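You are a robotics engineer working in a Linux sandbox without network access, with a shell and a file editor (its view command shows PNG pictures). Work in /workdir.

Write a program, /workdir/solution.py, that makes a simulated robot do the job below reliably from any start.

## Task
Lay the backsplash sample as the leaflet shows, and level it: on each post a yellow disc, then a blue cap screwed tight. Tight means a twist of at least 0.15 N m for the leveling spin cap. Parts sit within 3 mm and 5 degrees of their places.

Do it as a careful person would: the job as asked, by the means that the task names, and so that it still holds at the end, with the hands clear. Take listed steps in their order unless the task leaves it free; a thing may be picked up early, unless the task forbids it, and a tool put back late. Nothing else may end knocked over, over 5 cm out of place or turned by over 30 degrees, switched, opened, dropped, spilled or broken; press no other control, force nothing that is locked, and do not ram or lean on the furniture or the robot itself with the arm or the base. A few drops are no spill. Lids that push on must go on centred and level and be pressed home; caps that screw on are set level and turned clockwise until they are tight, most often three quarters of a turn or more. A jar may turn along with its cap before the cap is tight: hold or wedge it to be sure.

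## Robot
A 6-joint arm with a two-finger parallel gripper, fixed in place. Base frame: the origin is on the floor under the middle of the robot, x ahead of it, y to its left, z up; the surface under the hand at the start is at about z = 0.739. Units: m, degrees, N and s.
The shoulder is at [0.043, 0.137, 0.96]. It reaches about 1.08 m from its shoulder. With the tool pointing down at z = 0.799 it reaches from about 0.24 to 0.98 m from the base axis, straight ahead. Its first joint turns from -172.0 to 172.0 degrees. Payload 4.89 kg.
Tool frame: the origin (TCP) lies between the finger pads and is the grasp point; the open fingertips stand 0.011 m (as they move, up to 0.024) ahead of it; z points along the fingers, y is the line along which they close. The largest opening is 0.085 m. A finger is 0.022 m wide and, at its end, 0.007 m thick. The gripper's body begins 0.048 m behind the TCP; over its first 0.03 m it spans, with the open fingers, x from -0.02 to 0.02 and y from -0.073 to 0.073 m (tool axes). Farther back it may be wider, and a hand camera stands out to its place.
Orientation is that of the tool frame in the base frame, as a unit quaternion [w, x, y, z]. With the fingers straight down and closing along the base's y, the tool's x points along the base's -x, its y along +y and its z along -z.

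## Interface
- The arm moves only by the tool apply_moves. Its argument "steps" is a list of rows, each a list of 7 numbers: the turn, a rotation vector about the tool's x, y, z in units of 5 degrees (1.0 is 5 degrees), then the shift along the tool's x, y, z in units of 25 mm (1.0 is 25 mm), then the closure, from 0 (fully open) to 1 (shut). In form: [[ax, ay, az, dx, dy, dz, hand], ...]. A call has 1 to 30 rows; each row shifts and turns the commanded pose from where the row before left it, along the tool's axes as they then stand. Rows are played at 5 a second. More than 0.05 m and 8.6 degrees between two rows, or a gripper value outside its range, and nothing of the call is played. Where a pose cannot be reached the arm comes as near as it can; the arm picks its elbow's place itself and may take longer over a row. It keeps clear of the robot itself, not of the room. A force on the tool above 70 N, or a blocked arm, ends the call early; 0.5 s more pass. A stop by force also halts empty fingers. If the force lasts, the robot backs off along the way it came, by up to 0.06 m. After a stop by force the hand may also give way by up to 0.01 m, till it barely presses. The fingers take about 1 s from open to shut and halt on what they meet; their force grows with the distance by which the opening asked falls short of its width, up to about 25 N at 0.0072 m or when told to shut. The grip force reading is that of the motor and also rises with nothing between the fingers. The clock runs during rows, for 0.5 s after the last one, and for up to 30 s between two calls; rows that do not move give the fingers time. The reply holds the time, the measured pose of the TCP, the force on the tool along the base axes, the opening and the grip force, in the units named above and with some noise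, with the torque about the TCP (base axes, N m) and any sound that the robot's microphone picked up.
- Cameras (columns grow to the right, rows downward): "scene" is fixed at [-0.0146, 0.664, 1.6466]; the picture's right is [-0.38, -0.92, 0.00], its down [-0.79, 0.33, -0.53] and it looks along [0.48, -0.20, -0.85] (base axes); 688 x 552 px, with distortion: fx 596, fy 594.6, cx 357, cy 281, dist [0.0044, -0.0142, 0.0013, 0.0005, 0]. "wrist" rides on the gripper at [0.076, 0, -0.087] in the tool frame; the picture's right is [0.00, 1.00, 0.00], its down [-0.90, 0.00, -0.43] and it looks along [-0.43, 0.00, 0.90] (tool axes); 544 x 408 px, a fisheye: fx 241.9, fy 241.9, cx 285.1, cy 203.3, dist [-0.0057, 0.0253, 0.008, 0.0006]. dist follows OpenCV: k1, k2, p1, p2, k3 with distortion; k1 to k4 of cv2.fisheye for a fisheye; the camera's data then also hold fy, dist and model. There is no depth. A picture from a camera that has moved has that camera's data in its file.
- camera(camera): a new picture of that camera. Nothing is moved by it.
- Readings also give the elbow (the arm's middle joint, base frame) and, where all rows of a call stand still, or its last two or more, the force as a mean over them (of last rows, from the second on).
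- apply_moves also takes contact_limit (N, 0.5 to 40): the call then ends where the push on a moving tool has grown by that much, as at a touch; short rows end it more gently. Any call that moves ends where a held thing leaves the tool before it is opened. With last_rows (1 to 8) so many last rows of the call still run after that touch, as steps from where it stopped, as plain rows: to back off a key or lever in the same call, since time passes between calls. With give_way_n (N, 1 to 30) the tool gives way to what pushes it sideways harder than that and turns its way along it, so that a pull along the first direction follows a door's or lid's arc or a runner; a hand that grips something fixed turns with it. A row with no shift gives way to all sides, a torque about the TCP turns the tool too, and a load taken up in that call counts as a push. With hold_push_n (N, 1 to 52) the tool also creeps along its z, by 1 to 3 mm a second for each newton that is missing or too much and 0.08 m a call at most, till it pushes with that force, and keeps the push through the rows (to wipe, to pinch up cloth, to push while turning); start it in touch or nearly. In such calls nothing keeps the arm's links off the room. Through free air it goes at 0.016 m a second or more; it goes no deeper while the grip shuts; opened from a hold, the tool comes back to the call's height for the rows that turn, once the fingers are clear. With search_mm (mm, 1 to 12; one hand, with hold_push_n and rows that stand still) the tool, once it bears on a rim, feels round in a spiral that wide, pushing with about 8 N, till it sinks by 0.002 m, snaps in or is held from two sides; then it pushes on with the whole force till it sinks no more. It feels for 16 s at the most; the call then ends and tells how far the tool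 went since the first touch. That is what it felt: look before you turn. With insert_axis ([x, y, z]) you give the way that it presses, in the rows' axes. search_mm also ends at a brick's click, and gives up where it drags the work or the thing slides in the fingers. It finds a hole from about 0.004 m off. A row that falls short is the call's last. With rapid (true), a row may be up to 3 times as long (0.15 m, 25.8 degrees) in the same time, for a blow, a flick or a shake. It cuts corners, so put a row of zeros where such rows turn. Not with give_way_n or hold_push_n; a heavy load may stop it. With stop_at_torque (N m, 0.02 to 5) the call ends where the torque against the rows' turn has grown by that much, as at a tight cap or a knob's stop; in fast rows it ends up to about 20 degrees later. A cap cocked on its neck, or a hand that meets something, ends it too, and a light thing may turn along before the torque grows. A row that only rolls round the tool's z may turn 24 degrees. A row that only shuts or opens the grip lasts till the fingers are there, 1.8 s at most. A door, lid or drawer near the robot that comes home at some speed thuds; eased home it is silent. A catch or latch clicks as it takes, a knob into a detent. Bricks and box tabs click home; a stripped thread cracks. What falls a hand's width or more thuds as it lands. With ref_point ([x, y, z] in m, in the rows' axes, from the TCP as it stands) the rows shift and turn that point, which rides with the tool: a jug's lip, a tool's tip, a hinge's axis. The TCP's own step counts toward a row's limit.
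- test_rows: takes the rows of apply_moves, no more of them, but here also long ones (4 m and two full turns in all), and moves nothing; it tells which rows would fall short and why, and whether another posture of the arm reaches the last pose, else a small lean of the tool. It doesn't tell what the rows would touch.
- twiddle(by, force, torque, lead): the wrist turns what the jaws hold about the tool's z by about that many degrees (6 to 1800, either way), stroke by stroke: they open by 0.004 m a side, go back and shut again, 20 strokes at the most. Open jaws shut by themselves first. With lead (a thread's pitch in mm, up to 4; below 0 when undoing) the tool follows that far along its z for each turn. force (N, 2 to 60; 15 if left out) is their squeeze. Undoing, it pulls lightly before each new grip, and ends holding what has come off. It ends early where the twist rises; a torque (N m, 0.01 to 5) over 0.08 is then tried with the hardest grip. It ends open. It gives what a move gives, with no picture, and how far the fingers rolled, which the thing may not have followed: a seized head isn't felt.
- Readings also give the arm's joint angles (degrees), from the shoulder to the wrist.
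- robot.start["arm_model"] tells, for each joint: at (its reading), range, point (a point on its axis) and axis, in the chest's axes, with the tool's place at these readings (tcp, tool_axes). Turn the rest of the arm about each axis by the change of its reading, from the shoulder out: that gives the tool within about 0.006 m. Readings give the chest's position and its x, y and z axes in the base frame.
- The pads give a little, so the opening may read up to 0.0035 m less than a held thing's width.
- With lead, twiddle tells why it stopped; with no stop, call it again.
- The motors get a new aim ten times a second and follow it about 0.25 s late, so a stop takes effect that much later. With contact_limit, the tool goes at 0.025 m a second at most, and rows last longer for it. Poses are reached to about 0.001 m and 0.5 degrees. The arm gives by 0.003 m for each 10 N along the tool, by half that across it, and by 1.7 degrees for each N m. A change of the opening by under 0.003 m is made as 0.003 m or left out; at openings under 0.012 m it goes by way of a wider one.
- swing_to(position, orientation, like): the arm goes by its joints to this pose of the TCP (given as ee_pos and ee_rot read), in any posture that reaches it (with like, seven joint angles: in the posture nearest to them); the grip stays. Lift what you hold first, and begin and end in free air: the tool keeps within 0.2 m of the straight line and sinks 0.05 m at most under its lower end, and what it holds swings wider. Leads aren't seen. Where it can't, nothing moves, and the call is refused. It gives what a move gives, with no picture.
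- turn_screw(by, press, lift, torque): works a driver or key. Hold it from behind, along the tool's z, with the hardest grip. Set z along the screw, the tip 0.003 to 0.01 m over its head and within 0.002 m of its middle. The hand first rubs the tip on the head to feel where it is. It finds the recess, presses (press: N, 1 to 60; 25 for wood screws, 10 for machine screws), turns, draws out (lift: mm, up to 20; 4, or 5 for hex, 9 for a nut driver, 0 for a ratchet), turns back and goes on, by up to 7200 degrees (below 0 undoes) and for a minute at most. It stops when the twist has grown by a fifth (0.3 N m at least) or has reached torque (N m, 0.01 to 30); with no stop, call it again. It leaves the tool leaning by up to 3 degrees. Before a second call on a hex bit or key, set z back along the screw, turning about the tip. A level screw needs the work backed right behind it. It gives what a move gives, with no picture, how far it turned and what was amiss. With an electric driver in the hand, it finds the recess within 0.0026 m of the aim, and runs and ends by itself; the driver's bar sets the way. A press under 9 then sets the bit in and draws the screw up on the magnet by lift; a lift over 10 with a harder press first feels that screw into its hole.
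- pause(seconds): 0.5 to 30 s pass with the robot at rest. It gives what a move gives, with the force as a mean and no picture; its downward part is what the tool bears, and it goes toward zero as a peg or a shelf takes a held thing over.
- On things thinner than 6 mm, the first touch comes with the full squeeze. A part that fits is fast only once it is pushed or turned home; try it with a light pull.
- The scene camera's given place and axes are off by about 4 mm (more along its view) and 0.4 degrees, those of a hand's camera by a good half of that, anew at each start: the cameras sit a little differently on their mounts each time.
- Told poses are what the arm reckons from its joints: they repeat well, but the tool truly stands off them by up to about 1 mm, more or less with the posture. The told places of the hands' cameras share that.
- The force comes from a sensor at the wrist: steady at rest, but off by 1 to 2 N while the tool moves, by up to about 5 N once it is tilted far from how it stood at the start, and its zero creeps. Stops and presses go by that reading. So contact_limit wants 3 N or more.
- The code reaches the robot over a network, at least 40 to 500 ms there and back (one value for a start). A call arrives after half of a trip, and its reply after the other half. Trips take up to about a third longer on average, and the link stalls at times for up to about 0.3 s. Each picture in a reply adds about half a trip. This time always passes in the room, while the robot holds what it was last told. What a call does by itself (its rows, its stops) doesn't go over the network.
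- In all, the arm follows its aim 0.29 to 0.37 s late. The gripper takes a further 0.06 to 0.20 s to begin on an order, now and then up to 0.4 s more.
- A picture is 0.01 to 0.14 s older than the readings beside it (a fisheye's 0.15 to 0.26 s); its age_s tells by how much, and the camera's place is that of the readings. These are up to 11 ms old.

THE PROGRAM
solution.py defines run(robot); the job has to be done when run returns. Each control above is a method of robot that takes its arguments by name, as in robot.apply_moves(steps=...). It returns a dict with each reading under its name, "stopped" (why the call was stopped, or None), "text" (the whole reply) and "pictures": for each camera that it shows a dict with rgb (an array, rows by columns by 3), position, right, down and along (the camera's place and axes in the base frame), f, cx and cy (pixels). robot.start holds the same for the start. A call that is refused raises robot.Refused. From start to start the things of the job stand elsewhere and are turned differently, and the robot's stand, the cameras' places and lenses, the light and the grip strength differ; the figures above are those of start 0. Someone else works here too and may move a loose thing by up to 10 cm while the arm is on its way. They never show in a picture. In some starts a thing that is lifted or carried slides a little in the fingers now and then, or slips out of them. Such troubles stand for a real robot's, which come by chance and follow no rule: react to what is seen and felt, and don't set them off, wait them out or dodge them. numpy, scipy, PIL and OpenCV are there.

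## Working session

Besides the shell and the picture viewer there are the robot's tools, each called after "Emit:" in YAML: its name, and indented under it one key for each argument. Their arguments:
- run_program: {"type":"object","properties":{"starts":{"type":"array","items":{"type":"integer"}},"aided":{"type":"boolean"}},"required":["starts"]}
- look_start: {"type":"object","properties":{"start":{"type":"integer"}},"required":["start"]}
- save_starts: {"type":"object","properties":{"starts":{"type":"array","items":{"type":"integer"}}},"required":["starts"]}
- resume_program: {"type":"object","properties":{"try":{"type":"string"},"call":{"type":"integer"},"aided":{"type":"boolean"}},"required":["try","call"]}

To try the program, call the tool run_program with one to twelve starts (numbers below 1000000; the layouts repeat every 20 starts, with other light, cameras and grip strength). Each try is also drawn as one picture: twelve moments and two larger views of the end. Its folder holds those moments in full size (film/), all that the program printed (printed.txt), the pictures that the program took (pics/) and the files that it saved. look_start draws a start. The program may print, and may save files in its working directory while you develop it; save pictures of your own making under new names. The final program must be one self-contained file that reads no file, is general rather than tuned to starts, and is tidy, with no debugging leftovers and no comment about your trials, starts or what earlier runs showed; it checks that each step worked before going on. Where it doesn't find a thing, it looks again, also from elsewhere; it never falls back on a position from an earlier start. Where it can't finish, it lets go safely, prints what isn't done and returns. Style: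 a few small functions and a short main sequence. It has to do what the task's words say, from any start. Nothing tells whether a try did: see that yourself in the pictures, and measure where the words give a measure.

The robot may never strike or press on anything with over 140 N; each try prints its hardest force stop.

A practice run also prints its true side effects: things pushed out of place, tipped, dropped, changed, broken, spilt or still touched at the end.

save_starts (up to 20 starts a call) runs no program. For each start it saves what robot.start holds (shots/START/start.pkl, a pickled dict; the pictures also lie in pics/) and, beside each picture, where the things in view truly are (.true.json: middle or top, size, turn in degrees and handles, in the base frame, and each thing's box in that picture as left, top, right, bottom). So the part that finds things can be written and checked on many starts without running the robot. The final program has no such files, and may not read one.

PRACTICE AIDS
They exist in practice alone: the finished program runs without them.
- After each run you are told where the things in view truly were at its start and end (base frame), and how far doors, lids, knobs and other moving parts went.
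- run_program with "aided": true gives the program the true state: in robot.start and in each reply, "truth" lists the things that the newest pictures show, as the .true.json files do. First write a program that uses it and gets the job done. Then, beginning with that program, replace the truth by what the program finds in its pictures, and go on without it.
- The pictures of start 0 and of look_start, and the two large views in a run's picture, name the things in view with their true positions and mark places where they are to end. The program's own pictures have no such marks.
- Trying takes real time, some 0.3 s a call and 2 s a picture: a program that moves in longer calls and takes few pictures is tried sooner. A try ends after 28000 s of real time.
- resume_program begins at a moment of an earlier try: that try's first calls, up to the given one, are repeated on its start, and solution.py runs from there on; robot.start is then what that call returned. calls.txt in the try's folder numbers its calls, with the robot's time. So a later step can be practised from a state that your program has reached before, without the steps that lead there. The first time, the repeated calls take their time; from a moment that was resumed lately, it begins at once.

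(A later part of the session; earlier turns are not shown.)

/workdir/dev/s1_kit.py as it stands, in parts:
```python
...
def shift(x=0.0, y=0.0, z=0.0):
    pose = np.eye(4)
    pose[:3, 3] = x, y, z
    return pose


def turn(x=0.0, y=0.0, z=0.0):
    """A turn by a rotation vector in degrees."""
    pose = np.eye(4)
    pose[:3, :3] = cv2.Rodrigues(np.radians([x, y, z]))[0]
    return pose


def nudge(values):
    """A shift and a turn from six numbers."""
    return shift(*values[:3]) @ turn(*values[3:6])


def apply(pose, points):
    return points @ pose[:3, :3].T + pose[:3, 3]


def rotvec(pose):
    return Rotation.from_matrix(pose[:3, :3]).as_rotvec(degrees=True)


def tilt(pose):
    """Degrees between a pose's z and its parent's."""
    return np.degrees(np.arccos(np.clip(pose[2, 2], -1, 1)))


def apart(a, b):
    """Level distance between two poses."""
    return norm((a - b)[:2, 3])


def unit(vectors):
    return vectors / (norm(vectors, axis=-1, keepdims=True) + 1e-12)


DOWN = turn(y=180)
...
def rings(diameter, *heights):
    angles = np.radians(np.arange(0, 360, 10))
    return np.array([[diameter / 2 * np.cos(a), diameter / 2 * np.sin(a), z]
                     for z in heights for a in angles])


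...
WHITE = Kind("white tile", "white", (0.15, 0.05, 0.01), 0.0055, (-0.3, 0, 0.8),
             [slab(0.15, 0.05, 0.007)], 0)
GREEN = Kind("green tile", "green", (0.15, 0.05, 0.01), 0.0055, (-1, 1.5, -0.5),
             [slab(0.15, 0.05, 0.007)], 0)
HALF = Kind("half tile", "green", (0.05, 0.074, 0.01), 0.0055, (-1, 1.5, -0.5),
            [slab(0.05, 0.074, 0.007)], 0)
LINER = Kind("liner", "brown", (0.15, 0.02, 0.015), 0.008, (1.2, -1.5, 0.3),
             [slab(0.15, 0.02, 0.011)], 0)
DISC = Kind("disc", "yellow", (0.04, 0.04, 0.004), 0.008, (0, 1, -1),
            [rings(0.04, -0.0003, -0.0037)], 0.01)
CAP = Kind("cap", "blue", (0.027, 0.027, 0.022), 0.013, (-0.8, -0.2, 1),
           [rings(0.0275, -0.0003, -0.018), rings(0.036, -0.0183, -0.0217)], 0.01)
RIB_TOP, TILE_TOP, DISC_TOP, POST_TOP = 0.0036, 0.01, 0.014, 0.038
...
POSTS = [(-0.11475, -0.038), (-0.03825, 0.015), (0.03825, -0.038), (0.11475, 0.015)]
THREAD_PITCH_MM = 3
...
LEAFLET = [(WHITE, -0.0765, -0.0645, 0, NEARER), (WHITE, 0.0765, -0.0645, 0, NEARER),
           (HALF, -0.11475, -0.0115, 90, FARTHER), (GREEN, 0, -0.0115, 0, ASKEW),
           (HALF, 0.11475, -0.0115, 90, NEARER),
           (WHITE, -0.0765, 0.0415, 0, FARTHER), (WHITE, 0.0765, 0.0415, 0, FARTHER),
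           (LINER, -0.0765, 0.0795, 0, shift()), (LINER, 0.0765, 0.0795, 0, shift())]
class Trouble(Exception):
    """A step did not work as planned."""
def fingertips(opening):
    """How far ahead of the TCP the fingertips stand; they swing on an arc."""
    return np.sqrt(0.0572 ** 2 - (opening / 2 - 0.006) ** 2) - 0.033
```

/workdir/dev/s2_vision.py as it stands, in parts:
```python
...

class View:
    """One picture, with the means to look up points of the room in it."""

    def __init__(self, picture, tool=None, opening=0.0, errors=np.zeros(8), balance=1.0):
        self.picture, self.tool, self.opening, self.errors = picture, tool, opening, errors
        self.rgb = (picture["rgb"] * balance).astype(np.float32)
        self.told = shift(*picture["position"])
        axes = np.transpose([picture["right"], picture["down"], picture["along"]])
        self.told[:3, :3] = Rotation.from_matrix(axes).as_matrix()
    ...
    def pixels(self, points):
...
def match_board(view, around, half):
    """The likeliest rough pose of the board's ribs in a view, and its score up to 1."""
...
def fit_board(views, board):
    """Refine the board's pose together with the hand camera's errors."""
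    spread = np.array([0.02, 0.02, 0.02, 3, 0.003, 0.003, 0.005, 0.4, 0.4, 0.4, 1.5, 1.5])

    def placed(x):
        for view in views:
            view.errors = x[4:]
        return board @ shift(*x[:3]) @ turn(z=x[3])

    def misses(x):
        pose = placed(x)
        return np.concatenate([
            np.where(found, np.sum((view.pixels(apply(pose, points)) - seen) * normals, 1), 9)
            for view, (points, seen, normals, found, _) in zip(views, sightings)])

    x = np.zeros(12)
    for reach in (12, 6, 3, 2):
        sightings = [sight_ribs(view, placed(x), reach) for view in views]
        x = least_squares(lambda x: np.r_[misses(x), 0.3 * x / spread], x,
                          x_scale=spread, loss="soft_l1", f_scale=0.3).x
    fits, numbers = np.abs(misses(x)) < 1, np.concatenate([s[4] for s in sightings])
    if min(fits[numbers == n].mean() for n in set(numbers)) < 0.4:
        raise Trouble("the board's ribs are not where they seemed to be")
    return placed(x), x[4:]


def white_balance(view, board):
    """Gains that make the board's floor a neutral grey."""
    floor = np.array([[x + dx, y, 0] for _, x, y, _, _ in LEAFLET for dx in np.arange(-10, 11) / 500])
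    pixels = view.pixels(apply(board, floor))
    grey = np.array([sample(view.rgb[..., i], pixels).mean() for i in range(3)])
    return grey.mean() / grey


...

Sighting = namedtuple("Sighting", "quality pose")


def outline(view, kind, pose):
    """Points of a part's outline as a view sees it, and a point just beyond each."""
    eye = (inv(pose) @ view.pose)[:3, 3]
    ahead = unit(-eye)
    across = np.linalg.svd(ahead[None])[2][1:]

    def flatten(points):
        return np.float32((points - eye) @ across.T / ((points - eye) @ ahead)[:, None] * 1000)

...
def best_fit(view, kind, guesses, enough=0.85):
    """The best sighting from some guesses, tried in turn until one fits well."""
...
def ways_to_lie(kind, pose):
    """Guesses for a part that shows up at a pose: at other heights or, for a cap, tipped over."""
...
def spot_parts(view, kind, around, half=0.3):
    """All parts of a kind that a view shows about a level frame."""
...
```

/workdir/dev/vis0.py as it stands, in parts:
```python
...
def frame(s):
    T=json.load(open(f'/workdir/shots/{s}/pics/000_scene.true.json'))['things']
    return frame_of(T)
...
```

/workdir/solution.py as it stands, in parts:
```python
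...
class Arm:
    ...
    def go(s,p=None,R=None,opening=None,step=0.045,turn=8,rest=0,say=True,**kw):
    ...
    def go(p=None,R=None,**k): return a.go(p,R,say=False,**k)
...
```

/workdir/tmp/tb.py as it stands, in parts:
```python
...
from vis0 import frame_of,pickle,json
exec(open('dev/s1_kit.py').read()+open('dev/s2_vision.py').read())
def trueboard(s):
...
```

```bash
cd /workdir; python3 - <<'E'
s=open('dev/s2_vision.py').read()
s=s.replace('''    if min(fits[numbers == n].mean() for n in set(numbers)) < 0.4:
        raise Trouble("the board's ribs are not where they seemed to be")
    return placed(x), x[4:]''','''    return Sighting(min(fits[numbers == n].mean() for n in set(numbers)), placed(x))''')
s=s.replace('''"""Refine the board's pose together with the hand camera's errors."""''','''"""Refine the board's pose and the views' errors; the quality is that of the worst rib."""''')
s=s.replace('''Sighting = namedtuple("Sighting", "quality pose")


def outline''','def outline')
s=s.replace('''class View:''','''Sighting = namedtuple("Sighting", "quality pose")


class View:''')
open('dev/s2_vision.py','w').write(s)
E
cat > dev/s3_arm.py <<'E'
# ---------------------------------------------------------------- the arm

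SHOULDER = np.array([0.06, 0.0, 0.96])
WIDEST = 0.085


def posture(tools):
    """First joint, last joint and stretch of the arm for tool poses."""
    x, y, z, tcp = np.moveaxis(tools[..., :3, :], -1, 0)
    wrist = tcp - 0.242 * z - SHOULDER
    first = (np.arctan2(wrist[..., 1], wrist[..., 0])
             - np.arcsin(np.minimum(0.127 / norm(wrist[..., :2], axis=-1), 1)))
    aside = np.stack([-np.sin(first), np.cos(first), 0 * first], -1)
    outward = unit(np.cross(z, aside))
    last = np.arctan2(np.sum(outward * y, -1), -np.sum(outward * x, -1))
    return np.degrees(first), np.degrees(last), norm(wrist - 0.1 * outward - 0.127 * aside, axis=-1)


def reachable(tools, spare=0.0):
    _, last, stretch = posture(tools)
    return (np.abs(last) < 170 - 500 * spare) & (0.2 < stretch) & (stretch < 0.81 - spare)


def path(start, end, step):
    """Poses along a straight move that turns the way the last joint allows."""
    def split(pose):
        x, y, z, w = Rotation.from_matrix((pose @ DOWN)[:3, :3]).as_quat()
        spin = np.degrees(2 * np.arctan2(z, w))
        first, last, _ = posture(pose)
        spin += 360 * np.round((first - last - spin) / 360)
        return np.r_[pose[:3, 3], rotvec(pose @ DOWN @ turn(z=-spin)), spin]

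    a, b = split(start), split(end)
    count = max(1, norm((b - a)[:3]) / step, (norm((b - a)[3:6]) + abs(b[6] - a[6])) / 8)
    return [nudge(v) @ turn(z=v[6]) @ DOWN for v in np.linspace(a, b, int(np.ceil(count)) + 1)[1:]]


class Arm:
    """Checked moves in the base frame, and pictures from the hand."""

    def __init__(self, robot):
        self.robot, self.reading = robot, robot.start
        self.aim, self.closure = self.pose, max(0.0, 1 - self.opening / WIDEST)
        self.errors, self.balance = np.zeros(8), 1.0

    @property
    def pose(self):
        pose = shift(*self.reading["ee_pos"])
        pose[:3, :3] = Rotation.from_quat(np.roll(self.reading["ee_rot"], -1)).as_matrix()
        return pose

    @property
    def opening(self):
        return self.reading["opening"]

    def call(self, control, **arguments):
        """Use a control that may leave the arm's aim at wherever the tool got to."""
        self.reading = getattr(self.robot, control)(**arguments)
        self.aim = self.pose
        return self.reading

    def play(self, targets, step, **options):
        """Go through the targets; returns why the robot stopped short, if it did."""
        poses = [self.aim]
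        for target in targets:
            if not reachable(target, -0.005):
                raise Trouble("a place is out of reach")
            poses += path(poses[-1], target, step) + [target]
        changes = [inv(a) @ b for a, b in zip(poses, poses[1:])]
        rows = [np.r_[rotvec(c) / 5, c[:3, 3] / 0.025, self.closure].tolist() for c in changes]
        for first in range(0, len(rows), 30):
            if self.call("apply_moves", steps=rows[first:first + 30], **options)["stopped"]:
                return self.reading["stopped"]
        self.aim = targets[-1]
        return None

    def move(self, *targets, step=0.04):
        """Move through free air."""
        stopped = self.play(targets, step)
        miss = inv(self.aim) @ self.pose
        if stopped or norm(miss[:3, 3]) > 0.006 or norm(rotvec(miss)) > 3:
            self.aim = self.pose
            raise Trouble(stopped or "the arm fell short of its aim")
        self.aim = self.aim @ nudge(0.6 * np.r_[miss[:3, 3], rotvec(miss)])

    def settle(self, target, step=0.01):
        """Move, then take out what the joints' friction has left over."""
        for _ in range(4):
            self.move(target, step=step)
            if apart(self.pose, target) < 0.0004 and abs((self.pose - target)[2, 3]) < 0.0006:
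                break

    def feel(self, *targets, force=6, step=0.002):
        """Move gently; True if the hand touched something on the way."""
        stopped = self.play(targets, step, contact_limit=force)
        if stopped and "force" not in stopped:
            raise Trouble(stopped)
        return bool(stopped)

    def rise(self, height):
        """Go up to a height, and inward as far as the reach demands."""
        target = shift(z=max(0, height - self.aim[2, 3])) @ self.aim
        while posture(target)[2] > 0.812:
            target = shift(*-0.003 * unit(target[:2, 3] - SHOULDER[:2])) @ target
        if not np.allclose(target, self.aim, atol=0.002):
            self.move(target, step=0.02)

    def spread(self, opening):
        """Have the fingers go to an opening during the next move."""
        self.closure = float(np.clip(1 - opening / WIDEST, 0, 1))

    def grip(self, opening):
        self.spread(opening)
        self.play([self.aim] * 2, 1)

    def look(self):
        picture = self.robot.camera(camera="wrist")["pictures"]["wrist"]
        return View(picture, self.pose, self.opening, self.errors, self.balance)


def bearing(pose):
    """Direction in degrees from the shoulder to a pose."""
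    x, y, _ = pose[:3, 3] - SHOULDER
    return np.degrees(np.arctan2(y, x))


def viewpoint(spot, height):
    """A tool pose from which the hand camera looks down on a spot, or as near as it gets."""
    tool = shift(*spot[:3, 3]) @ turn(z=bearing(spot)) @ shift(0.04, 0, height) @ DOWN
    while posture(tool)[2] > 0.8:
        tool = tool @ shift(x=0.005, z=-0.0005) @ turn(y=-1)
    return tool


E
cat > dev/s4_job.py <<'E'
# ---------------------------------------------------------------- finding the board

def glimpse_board(arm):
    """A view from above the board and its pose there, led by either camera."""
    table = shift(0.45, 0, SHOULDER[2] - 0.195)
    height = arm.pose[2, 3] - table[2, 3]
    for way in (0, 45, -45, 90, -90):
        scene = View(arm.robot.camera(camera="scene")["pictures"]["scene"])
        for source in (scene, arm.look()):
            score, rough = match_board(source, table, 0.75)
            above = [rough @ turn(z=a) @ shift(0.02, 0, 0.2) @ DOWN for a in (0, 180)]
            above = max(above, key=lambda tool: posture(tool)[1])
            if score < 0.2 or not reachable(above):
                continue
            arm.move(above)
            view = arm.look()
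            rough = match_board(view, rough @ shift(z=RIB_TOP), 0.28)[1]
            flipped = rough @ shift(y=-0.023) @ turn(z=180)
            found = max((fit_board([view], pose) for pose in (rough, flipped)), key=lambda f: f.quality)
            if found.quality > 0.5:
                return view, found.pose
        arm.move(viewpoint(turn(z=way) @ table, height))
    raise Trouble("the board is not to be seen")


def measure_board(arm):
    """The board's exact pose; views from all round also calibrate the hand camera."""
    view, board = glimpse_board(arm)
    views = [view]
    for x, y, spin, lean in ((0.09, 0, 0, 0), (0.03, 0, 0, 25), (-0.03, 0, 0, 0), (-0.05, 0.04, 90, 0),
                             (0.05, -0.02, 90, -28), (-0.05, 0, 180, 0)):
        arm.move(board @ shift(x, y, 0.085) @ turn(z=spin) @ DOWN @ turn(y=lean))
        arm.robot.pause(seconds=0.5)
        views.append(arm.look())
    found = fit_board(views, board)
    if found.quality < 0.5:
        raise Trouble("the views of the board disagree")
    arm.errors, arm.balance = view.errors, white_balance(view, found.pose)
    return found.pose


# ---------------------------------------------------------------- fetching parts

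CLEAR = 0.085  # height of the TCP over the board at which fingers and parts clear the posts
LOOKOUTS = [(-0.33, 0.04), (0.33, 0.04), (-0.38, 0.14), (0.38, 0.16), (-0.33, -0.1), (0.36, -0.12),
            (0, 0), (-0.17, 0.1), (0.17, 0.1), (-0.1, -0.18), (0.15, -0.18), (-0.5, 0), (0.52, 0)]


class Job:
    """What is known about the work: the board, the parts in place and the loose ones seen."""

    def __init__(self, arm, board):
        self.arm, self.board = arm, board
        self.placed, self.leads = [], {}

    def height(self, pose):
        return pose[2, 3] - self.board[2, 3]

    def clear_out(self):
        self.arm.rise(self.board[2, 3] + CLEAR)

    def loose(self, view, kind, spot):
        level = shift(*spot[:2, 3], self.board[2, 3] + 0.003)
        return [part.pose for part in spot_parts(view, kind, level)
                if -0.035 < self.height(part.pose) < 0.065
                and all(apart(part.pose, pose) > 0.012 for other, pose in self.placed if other is kind)]

    def search(self, kind):
        """Loose parts of a kind, nearest to the last lead first."""
        lookouts = [self.board @ shift(*place) for place in LOOKOUTS]
        for spot in self.leads.get(kind.name, [])[:2] + lookouts:
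            spot = shift(*spot[:2, 3], self.board[2, 3])
            self.clear_out()
            self.arm.spread(WIDEST)
            self.arm.move(viewpoint(spot, 0.16))
            parts = sorted(self.loose(self.arm.look(), kind, spot), key=lambda pose: apart(pose, spot))
            if parts:
                self.leads[kind.name] = parts
                return parts
        raise Trouble(f"no loose {kind.name} is to be seen")


def hover_over(tool):
    return shift(z=0.03) @ tool @ shift(z=-0.02)


def choose_grasp(job, kind, part, others, failed):
    """The most upright tool pose on a part that is in reach, relative to the part."""
    spins = range(0, 360, 15 if kind.hole else 180)
    angles = np.array(list(product(spins, range(-180, 180, 4), range(-28, 29, 4))))
    grasps = np.tile(np.eye(4), (len(angles), 1, 1))
    grasps[:, :3, :3] = Rotation.from_euler("ZYX", angles + [0, 180, 0], degrees=True).as_matrix()
    pivot = min(kind.bite, kind.size[2]) / 2 + 0.001
    grasps = shift(z=-pivot) @ grasps @ shift(z=kind.bite - pivot - fingertips(kind.size[1]))
    tools = part @ grasps
    camera_up, fingers_askew = np.degrees(np.arcsin(np.clip(tools[:, 2, :2].T, -1, 1)))
    lean = np.degrees(np.arccos(np.clip(-tools[:, 2, 2], -1, 1)))
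    usable = (reachable(tools, 0.004) & reachable(hover_over(tools), 0.004)
              & (lean < 50) & (camera_up > -22))
    cost = (np.abs(angles[:, 1]) + 3 * np.abs(angles[:, 2]) + 0.6 * lean + np.abs(fingers_askew)
            + 0.02 * np.abs(posture(tools)[1]))
    for other in others:
        x, y, _ = np.abs((inv(tools) @ other)[:, :3, 3].T)
        cost += 1500 * np.clip(np.minimum(0.035 - x, kind.size[1] / 2 + 0.05 - y), 0, 0.02)
    for tool in failed:
        cost += 15 * (tools[:, :3, 1] @ tool[:3, 1]) ** 8
    if not usable.any():
        raise Trouble(f"a {kind.name} lies out of reach")
    return grasps[np.argmin(np.where(usable, cost, np.inf))]


def levelled(part):
    """A part's pose without a tilt so slight that it is only noise."""
    if tilt(part) > 6:
        return part
    return shift(*part[:3, 3]) @ turn(z=np.degrees(np.arctan2(part[1, 0], part[0, 0])))


def approach(job, kind, failed):
    """Hover over a loose part until a close look confirms it; returns it and the grasp."""
    arm = job.arm
    part, *others = job.search(kind)
    part = levelled(part)
    for _ in range(5):
        grasp = choose_grasp(job, kind, part, others, failed)
        hover = hover_over(part @ grasp)
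        arm.spread(kind.size[1] + (0.018 if kind is CAP else 0.012))
        job.clear_out()
        arm.move(within_reach(shift(z=max(0, CLEAR - job.height(hover))) @ hover), hover)
        view = arm.look()
        found = best_fit(view, kind, [part] + ways_to_lie(kind, part))
        nearby = [found.pose] if found.quality > 0.55 else job.loose(view, kind, part)
        if not nearby:
            raise Trouble(f"the {kind.name} is gone from where it lay")
        before, part = part, levelled(min(nearby, key=lambda pose: apart(pose, part)))
        job.leads[kind.name] = [part] + others
        if apart(part, before) < 0.005 and norm(rotvec(inv(before) @ part)) < 8:
            return part, grasp
    raise Trouble(f"the looks at a {kind.name} disagree")


def pick(job, kind, failed):
    """Take up a loose part; returns its pose in the tool's frame."""
    arm = job.arm
    part, grasp = approach(job, kind, failed)
    tool = part @ grasp
    failed.append(tool)
    arm.settle(tool @ shift(z=-kind.bite - 0.006))
    swing = shift(z=fingertips(kind.size[1]) - fingertips(arm.opening))
    if arm.feel(tool @ swing):
        tool = arm.pose @ inv(swing) @ shift(z=-0.0004)
        if norm((tool - part @ grasp)[:3, 3]) > kind.bite - 0.0025:
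            raise Trouble(f"something is in the fingers' way at a {kind.name}")
    arm.move(tool)
    arm.grip(0)
    if not -0.004 < arm.opening - kind.size[1] < (0.011 if kind is CAP else 0.003):
        arm.grip(kind.size[1] + 0.015)
        raise Trouble(f"the fingers missed a {kind.name}")
    held = inv(arm.pose) @ part
    held[1, 3] = 0
    job.clear_out()
    return look_in_hand(arm, kind, held)


def look_in_hand(arm, kind, held):
    """Where a held part sits in the fingers now; it may have slid or swung."""
    grip = shift(z=fingertips(kind.size[1]) - 0.004)
    slips = [shift()] + [grip @ slip @ inv(grip) for sign in (1, -1) for slip in (
        shift(x=sign * 0.007), turn(y=sign * 12), shift(x=sign * 0.015), turn(y=sign * 28))]
    found = best_fit(arm.look(), kind, [arm.pose @ slip @ held for slip in slips], enough=0.75)
    if found.quality < 0.45 or arm.opening < kind.size[1] / 2:
        raise Trouble(f"the {kind.name} is not in the fingers as it should be")
    return inv(arm.pose) @ found.pose


def set_aside(job, kind, held):
    """Stand a held part on the table before the board, as upright as the hand can."""
    arm = job.arm
    pitch = np.degrees(np.arctan2(held[0, 2], -held[2, 2]))
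    spin = 90 if kind.hole else 0
    tool = job.board @ shift(0.06, -0.19, CLEAR + 0.02) @ turn(z=spin) @ DOWN @ turn(y=np.clip(pitch, -25, 45))
    job.clear_out()
    arm.move(tool)
    lowest = min(apply(tool @ held, np.vstack(kind.solids))[:, 2].min(), lowest_tip(tool, arm.opening))
    drop = lowest - job.board[2, 3]
    arm.move(shift(z=-drop) @ tool)
    arm.feel(shift(z=-drop - 0.04) @ tool, force=5)
    job.leads[kind.name].insert(0, arm.pose @ held)
    arm.grip(arm.opening + 0.018)
    job.clear_out()


def lowest_tip(tool, opening):
    corners = product((-0.011, 0.011), (-opening / 2 - 0.007, opening / 2 + 0.007), [fingertips(opening)])
    return apply(tool, np.array(list(corners)))[:, 2].min()


# ---------------------------------------------------------------- putting parts in place

def tool_for(kind, place, held):
    """The tool pose that brings a held part to a place, with the tool's x along -x there."""
    upright = held @ DOWN
    spin = np.degrees(np.arctan2(upright[1, 0] - upright[0, 1], upright[0, 0] + upright[1, 1]))
    spin = spin if kind.hole else 180 * np.round(spin / 180)
    return place @ DOWN @ turn(z=spin) @ inv(upright)


def lay_tile(job, kind, place, sidestep, held):
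    """Lower a tile past the posts and let it go just over its pocket's floor."""
    arm = job.arm
    tool = tool_for(kind, place, held)
    pivot = shift(*place[:3, 3] - job.board[:3, 3]) @ job.board
    beside = pivot @ sidestep @ inv(pivot) @ tool
    arm.move(shift(z=max(POST_TOP + 0.012, CLEAR - job.height(tool))) @ beside)
    arm.settle(shift(z=POST_TOP + 0.006) @ beside)
    if arm.feel(shift(z=0.018) @ beside, step=0.004):
        raise Trouble(f"a {kind.name} met something above its pocket")
    held = look_in_hand(arm, kind, held)
    tool = tool_for(kind, place, held)
    lift = max(0.001, job.board[2, 3] + TILE_TOP + 0.0003 - lowest_tip(tool, arm.opening))
    arm.settle(shift(z=0.013) @ tool, step=0.003)
    arm.feel(shift(z=lift) @ tool, step=0.0015)
    if (arm.pose - tool)[2, 3] > lift + 0.003:
        raise Trouble(f"a {kind.name} did not enter its pocket")
    arm.grip(arm.opening + 0.007)


def tile_is_down(job, kind, place):
    """Press on a tile with the fingertips, rubbing it about if it rides on a rib."""
    arm = job.arm
    opening = kind.size[1] - 0.02
    top = place @ DOWN @ shift(z=-fingertips(opening))
    arm.rise(top[2, 3] + 0.016)
    arm.spread(opening)
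    arm.move(shift(z=0.016) @ top)
    for radius in (0.0015, 0.003, 0):
        arm.feel(shift(z=-0.003) @ top, step=0.0015)
        proud = (arm.pose - top)[2, 3]
        if proud < 0.0014 or not radius:
            break
        pressed = shift(z=proud - 0.0015) @ top
        arm.feel(*[pressed @ shift(*point) for point in rings(2 * radius, 0)[::4]], pressed, force=15)
        arm.rise(top[2, 3] + proud + 0.004)
    job.clear_out()
    return abs(proud) < 0.0014


def thread(job, kind, place, held):
    """Slip a disc or a cap over its post, as far down as it goes, and let go."""
    arm = job.arm
    over = POST_TOP - job.height(place) + kind.size[2]
    tool = tool_for(kind, place, held)
    arm.move(shift(z=max(over + 0.012, CLEAR - job.height(tool))) @ tool)
    for dx, dy in ((0, 0), (0, 0), (0.0015, 0), (-0.0015, 0), (0, 0.001), (0, -0.001)):
        held = look_in_hand(arm, kind, held)
        tool = tool_for(kind, place @ shift(dx, dy), held)
        lift = max(0.001, job.board[2, 3] + TILE_TOP + 0.001 - lowest_tip(tool, arm.opening))
        arm.settle(shift(z=over + 0.004) @ tool)
        arm.feel(shift(z=lift) @ tool, force=5)
        if (arm.pose - tool)[2, 3] < over - 0.007:
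            arm.grip(arm.opening + 0.01)
            return
        arm.rise(tool[2, 3] + over + 0.012)
    raise Trouble(f"a {kind.name} would not go over its post")


def tighten(job, place):
    """Screw down the cap that stands on a post."""
    arm = job.arm
    arm.settle(shift(*place[:2, 3], arm.pose[2, 3]) @ turn(z=rotvec(place)[2]) @ DOWN)
    for _ in range(3):
        reply = arm.call("twiddle", by=1800, force=15, torque=0.25, lead=THREAD_PITCH_MM)
        print(reply["text"])
        if reply["stopped"]:
            break
    job.clear_out()


def fit(job, kind, place, sidestep):
    """Get one part into its place, starting over when something goes wrong."""
    arm, failed = job.arm, []
    for _ in range(6):
        held = None
        try:
            held = pick(job, kind, failed)
            if tilt(held @ DOWN) > (20 if kind is DISC else 6):
                set_aside(job, kind, held)
                continue
            if kind.hole:
                thread(job, kind, place, held)
                if kind is CAP:
                    tighten(job, place)
            else:
                lay_tile(job, kind, place, sidestep, held)
                print("DOWN", tile_is_down(job, kind, place))
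            job.clear_out()
            arm.look()
            job.placed.append((kind, place))
            job.leads[kind.name].pop(0)
            return
        except Trouble as trouble:
            print(f"Trying again: {trouble}")
            job.leads.setdefault(kind.name, []).insert(0, arm.pose)
            if arm.closure == 1 and arm.opening > 0.01:
                set_aside(job, kind, DOWN @ shift(z=-0.015) if held is None else held)
    raise Trouble(f"a {kind.name} could not be put in its place")


def run(robot):
    arm = Arm(robot)
    job = Job(arm, measure_board(arm))
    for kind, x, y, spin, sidestep in LEAFLET:
        fit(job, kind, job.board @ shift(x, y, kind.size[2]) @ turn(z=spin), sidestep)
    for kind, top in ((DISC, DISC_TOP), (CAP, DISC_TOP + CAP.size[2])):
        for x, y in POSTS:
            fit(job, kind, job.board @ shift(x, y, top) @ turn(z=90), None)
    arm.move(viewpoint(job.board, 0.16))
    arm.look()
E
python3 - <<'E'
s=open('/workdir/dev/s3_arm.py').read()
s=s.replace('''        target = shift(z=max(0, height - self.aim[2, 3])) @ self.aim
        while posture(target)[2] > 0.812:
            target = shift(*-0.003 * unit(target[:2, 3] - SHOULDER[:2])) @ target
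        if not np.allclose(target, self.aim, atol=0.002):
            self.move(target, step=0.02)
''','''        if height > self.aim[2, 3] + 0.002:
            self.move(within_reach(shift(z=height - self.aim[2, 3]) @ self.aim), step=0.02)
''')
s=s.replace('''def path(start''','''def within_reach(tool):
    """A tool pose, drawn toward the robot as far as the arm's length demands."""
    while posture(tool)[2] > 0.812:
        tool = shift(*-0.002 * unit(tool[:2, 3] - SHOULDER[:2])) @ tool
    return tool


def path(start''')
open('/workdir/dev/s3_arm.py','w').write(s)
E
cat > dev/debug.py <<'E'


# ================= development logging
import pickle, sys, time, traceback
np.set_printoptions(precision=2, suppress=True, linewidth=220)
_L = dict(views=[], truth=None, board=None, n=0, clock=0)
_NAMES = {'white tile':'slim white tile','green tile':'slim green tile','half tile':'green half tile','liner':'brown liner tile','disc':'glaze shield disc','cap':'leveling spin cap'}
def _where():
    f=sys._getframe(2); out=[]
    while f and f.f_code.co_name not in ('run',):
        if f.f_code.co_name not in ('call','play','w','<lambda>','<genexpr>','<listcomp>','_look'): out.append(f.f_code.co_name)
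        f=f.f_back
    return '/'.join(out[:3][::-1])
def _b(p): return ((inv(_L['board'])@np.r_[p,1])[:3]*1000 if _L['board'] is not None else np.array(p)*1000).round(1)
class _Robot:
    def __init__(s,r): s._r=r; s.start=r.start; s.Refused=r.Refused
    def __getattr__(s,name):
        def w(**k):
            r=getattr(s._r,name)(**k); _L['n']+=1
            if r.get('truth'): _L['truth']=r['truth']
            if 'ee_pos' in r:
                _L['clock']=r['clock']
                extra={a:b for a,b in r.items() if a not in ('stopped','text','clock','ee_pos','ee_rot','contact_force','mean force','ft_torque','opening','finger_force','joint angles','elbow','chest position','chest axes','truth','pictures',"joints allow a turn about the tool's z of")}
                print('  #%d %.0fs'%(_L['n'],r['clock']),_where(),_b(r['ee_pos']),'F',r['contact_force'],'Tz',r['ft_torque'][2],'op',r['opening'],r['finger_force'],'STOP '+r['stopped'][:130] if r['stopped'] else '',extra or '')
            return r
        return w
def _cmp(kind,pose):
    c=apply(pose,np.array([0,0,-kind.size[2]/2])); s='%s at %s tilt %.1f'%(kind.name,_b(c),tilt(pose))
    T=[t for t in _L['truth'] or [] if t['name']==_NAMES[kind.name]]
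    if T:
        t=min(T,key=lambda t:norm(t['centre']-c))
        if norm(t['centre']-c)<.03:
            s+=' ERR %s truetilt %d'%((_b(c)-_b(t['centre'])).round(1),t['tilt'])
            if not kind.hole: s+=' dyaw %.1f'%((np.degrees(np.arctan2(pose[1,0],pose[0,0]))-t['yaw']+45)%90-45)
    return s
def _wrap(name,after):
    f=globals()[name]
    def w(*a,**k):
        r=f(*a,**k); after(r,*a); return r
    globals()[name]=w
_look0=Arm.look
def _look(s):
    v=_look0(s); _L['views'].append(dict(picture={k:x for k,x in v.picture.items() if k!='rgb'},tool=v.tool,opening=v.opening,errors=v.errors,balance=s.balance,truth=_L['truth'],where=_where(),n=_L['n'],kind=_L.get('kind'),fits=[]))
    print('  view',len(_L['views'])-1,_where()); return v
Arm.look=_look
def _bf(r,view,kind,guesses,*a):
    if _L['views']: _L['views'][-1]['fits'].append((kind.name,guesses[0],r.quality,r.pose))
    if r.quality>.3 or 'spot_parts' not in _where(): print('    fit',_where().split('/')[-1],'q=%.2f'%r.quality,_cmp(kind,r.pose))
_wrap('best_fit',_bf)
_wrap('match_board',lambda r,*a:print('match',r[0],r[1][:3,3]))
_wrap('fit_board',lambda r,v,*a:print('fit_board q=%.2f'%r.quality,r.pose[:3,3]*1000,rotvec(r.pose),v[0].errors*[1000,1000,1000,1,1,1,1,1]))
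_wrap('look_in_hand',lambda r,*a:print('    HELD',r[:3,3]*1000,'zaxis',np.degrees(r[:2,2]),'yaw %.2f'%np.degrees(np.arcsin(r[1,0]))))
def _mb(r,arm): _L['board']=r; _L['errors']=arm.errors; _L['balance']=arm.balance; print('BOARD',r[:3,3]*1000,arm.balance)
_wrap('measure_board',_mb)
_fit0=fit
def fit(job,kind,place,*a):
    _L['kind']=kind.name; print('=== PART',len(job.placed),kind.name,_b(place[:3,3]),'call',_L['n']); r=_fit0(job,kind,place,*a); print('=== DONE',_cmp(kind,place)); return r
_run0=run
def run(robot):
    t=time.time()
    try: _run0(_Robot(robot))
    except Exception: print('CRASH',traceback.format_exc())
    finally:
        pickle.dump(_L,open('log.pkl','wb')); print(' '*2500+'\nreal %.0f s cpu %.0f'%(time.time()-t,time.process_time()))
E
cat > build.sh <<'E'
cd /workdir; cat dev/s1_kit.py dev/s2_vision.py dev/s3_arm.py dev/s4_job.py > dev/sol.py
if [ "$1" = clean ]; then cp dev/sol.py solution.py; else cat dev/sol.py dev/debug.py $1 > solution.py; fi
python3 -m py_compile solution.py
E
sh build.sh; cat > tmp/t.py <<'E'
import sys,time,pickle; sys.path.insert(0,'dev')
from sol import *
np.set_printoptions(precision=2, suppress=True, linewidth=220)
def V(l,**k):
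    r=l['last']; T=shift(*r['ee_pos']); T[:3,:3]=Rotation.from_quat(np.roll(r['ee_rot'],-1)).as_matrix()
    return View(l['pictures']['wrist'],T,r['opening'],**k)
L=pickle.load(open('runs/003_start0/log.pkl','rb'))
vs=[V(L[i]) for i in (0,3,6,1,9,12,15)]
for i in (0,5,7,12,14): print(posture(V(L[i]).tool),L[i]['last']['joint angles'])
t=time.time(); sc,B=match_board(vs[0],shift(.55,.35,.76),.28); print(sc,B[:3,3],rotvec(B),time.time()-t)
for b in (B@shift(y=-0.023)@turn(z=180),B):
    f=fit_board(vs[:1],b); print(f.quality,f.pose[:3,3]*1000)
t=time.time(); f=fit_board(vs,f.pose); print(f.quality,f.pose[:3,3]*1000,vs[0].errors*[1000,1000,1000,1,1,1,1,1],time.time()-t)
B=f.pose; k=dict(errors=vs[0].errors,balance=white_balance(vs[0],B)); print(k['balance'])
N={'white tile':'slim white tile','green tile':'slim green tile','half tile':'green half tile','liner':'brown liner tile','disc':'glaze shield disc','cap':'leveling spin cap'}
L=pickle.load(open('runs/002_start0/log.pkl','rb'))
L5=pickle.load(open('runs/005_start0/log.pkl','rb'))
ims=[]
for l,z in [(L[3],0),(L[5],0),(L[9],0),(L[10],0),(L5[4],.012),(L5[11],.045),(L5[15],.06),(L5[16],.04)]:
    v=V(l,**k); im=cv2.resize(np.clip(v.rgb*(.6+.4*v.clear[...,None])+40*(1-v.clear[...,None]),0,255).astype(np.uint8),None,fx=2,fy=2)
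    for kind in (WHITE,GREEN,HALF,LINER,DISC,CAP):
        t=time.time()
        for s in spot_parts(v,kind,shift(*v.tool[:2,3],B[2,3]+.003+z)):
            c=apply(s.pose,np.array([0,0,-kind.size[2]/2])); T=min([t for t in l['truth'] if t['name']==N[kind.name]],key=lambda t:norm(t['centre']-c))
            print(len(ims),kind.name,'%.2f'%s.quality,(c-T['centre'])*1000,'%.1f'%tilt(s.pose),'%.1fs'%(time.time()-t))
            for u in v.pixels(apply(s.pose,outline(v,kind,s.pose)[0])): cv2.circle(im,np.round(u*2+.5).astype(int),1,(255,0,255),-1)
    ims.append(cv2.resize(im,None,fx=.42,fy=.42,interpolation=cv2.INTER_AREA))
cv2.imwrite('tmp/a.png',np.vstack([np.hstack(ims[:4]),np.hstack(ims[4:])])[:,:,::-1])
E
python3 tmp/t.py
```

```text
(np.float64(23.458760914085328), np.float64(75.30711446845828), np.float64(0.5281536894107078)) [22.8, 19.9, 0.0, 99.8, 119.8, 90.1, 74.7]
(np.float64(28.50160097278275), np.float64(79.43620118636728), np.float64(0.5020473204122604)) [27.8, 27.4, 0.0, 104.6, 136.5, 114.6, 78.8]
(np.float64(21.6410144197163), np.float64(75.07081609968706), np.float64(0.6240798325219876)) [21.1, 36.4, 0.0, 80.7, 93.2, 97.2, 74.5]
(np.float64(12.666277129626966), np.float64(-21.168527701662946), np.float64(0.3333561249173693)) [11.7, 25.7, 0.0, 132.4, 190.1, 75.4, -22.1]
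(np.float64(27.216040854771947), np.float64(-100.67947713889141), np.float64(0.5085768836206179)) [26.5, 24.5, 0.0, 103.4, 127.8, 89.8, -101.4]
0.21097733 [0.55 0.35 0.76] [  0.   0. -52.] 0.7200558185577393
0.0 [527.06 340.06 765.94]
0.9726027397260274 [546.05 356.09 765.79]
0.9741379310344828 [549.39 351.08 763.36] [-0.79  2.23  5.78  0.01 -0.22 -0.08 -1.33  0.16] 0.579829216003418
[0.94 1.01 1.05]
0 white tile 0.97 [-0.4  -0.41  0.97] 1.1 0.6s
0 white tile 0.96 [ 0.14 -0.35  0.83] 0.5 0.6s
0 green tile 0.94 [-0.05  0.15  0.3 ] 0.4 0.4s
0 liner 0.97 [ 13.38  10.18 -15.47] 7.8 0.3s
0 liner 0.94 [ 13.56  10.12 -10.83] 8.8 0.3s
0 disc 0.97 [-0.96 -1.18  2.41] 1.3 0.2s
0 disc 0.96 [1.44 0.13 4.11] 3.5 0.2s
0 disc 0.98 [-3.12 -2.68  4.71] 2.8 0.2s
0 disc 0.90 [-0.11 -1.28  3.75] 2.4 0.2s
1 white tile 0.98 [-1.14 -1.24  0.91] 5.4 0.4s
1 white tile 0.87 [-5.12 -5.99 -3.93] 3.6 0.4s
1 green tile 0.99 [-2.13 -1.67 -1.24] 0.2 0.4s
1 liner 0.55 [ 60.32 -77.   -10.59] 13.2 0.4s
1 disc 0.92 [1.95 0.37 2.97] 1.8 0.1s
1 disc 0.96 [ 1.55 -0.11  4.43] 3.5 0.1s
1 disc 0.97 [-0.15 -0.9   4.42] 0.9 0.1s
2 white tile 0.97 [0.64 0.52 1.07] 0.7 0.4s
2 white tile 0.94 [-0.46 -1.51  0.18] 3.4 0.4s
2 green tile 0.90 [ 429.8  -286.16   -2.96] 1.6 0.6s
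2 green tile 0.95 [ 366.06 -336.96   -0.05] 0.6 0.6s
2 half tile 0.99 [ 0.08  1.91 -3.16] 2.5 0.3s
2 half tile 0.99 [-0.5   0.03 -0.55] 3.9 0.3s
2 cap 0.97 [ 0.22 -0.09 -1.44] 0.7 0.1s
2 cap 0.96 [-108.16    4.41    0.2 ] 0.6 0.1s
2 cap 0.96 [ 1.57 -0.75 -3.54] 1.4 0.1s
2 cap 0.96 [-1.11 -2.6  -2.57] 1.3 0.1s
3 white tile 0.83 [-0.   -0.52  0.59] 0.5 0.4s
3 cap 0.95 [-0.29 -0.12 -0.28] 0.4 0.4s
3 cap 0.95 [-0.23  0.06  1.87] 0.4 0.4s
3 cap 0.91 [-51.07 -61.24  -1.3 ] 1.0 0.4s
3 cap 0.80 [-1.3  -1.87 -0.74] 1.3 0.4s
4 white tile 0.99 [-0.32 -0.56  0.58] 0.6 0.7s
5 disc 0.95 [ 1.46 -1.48 -1.21] 1.8 0.1s
```

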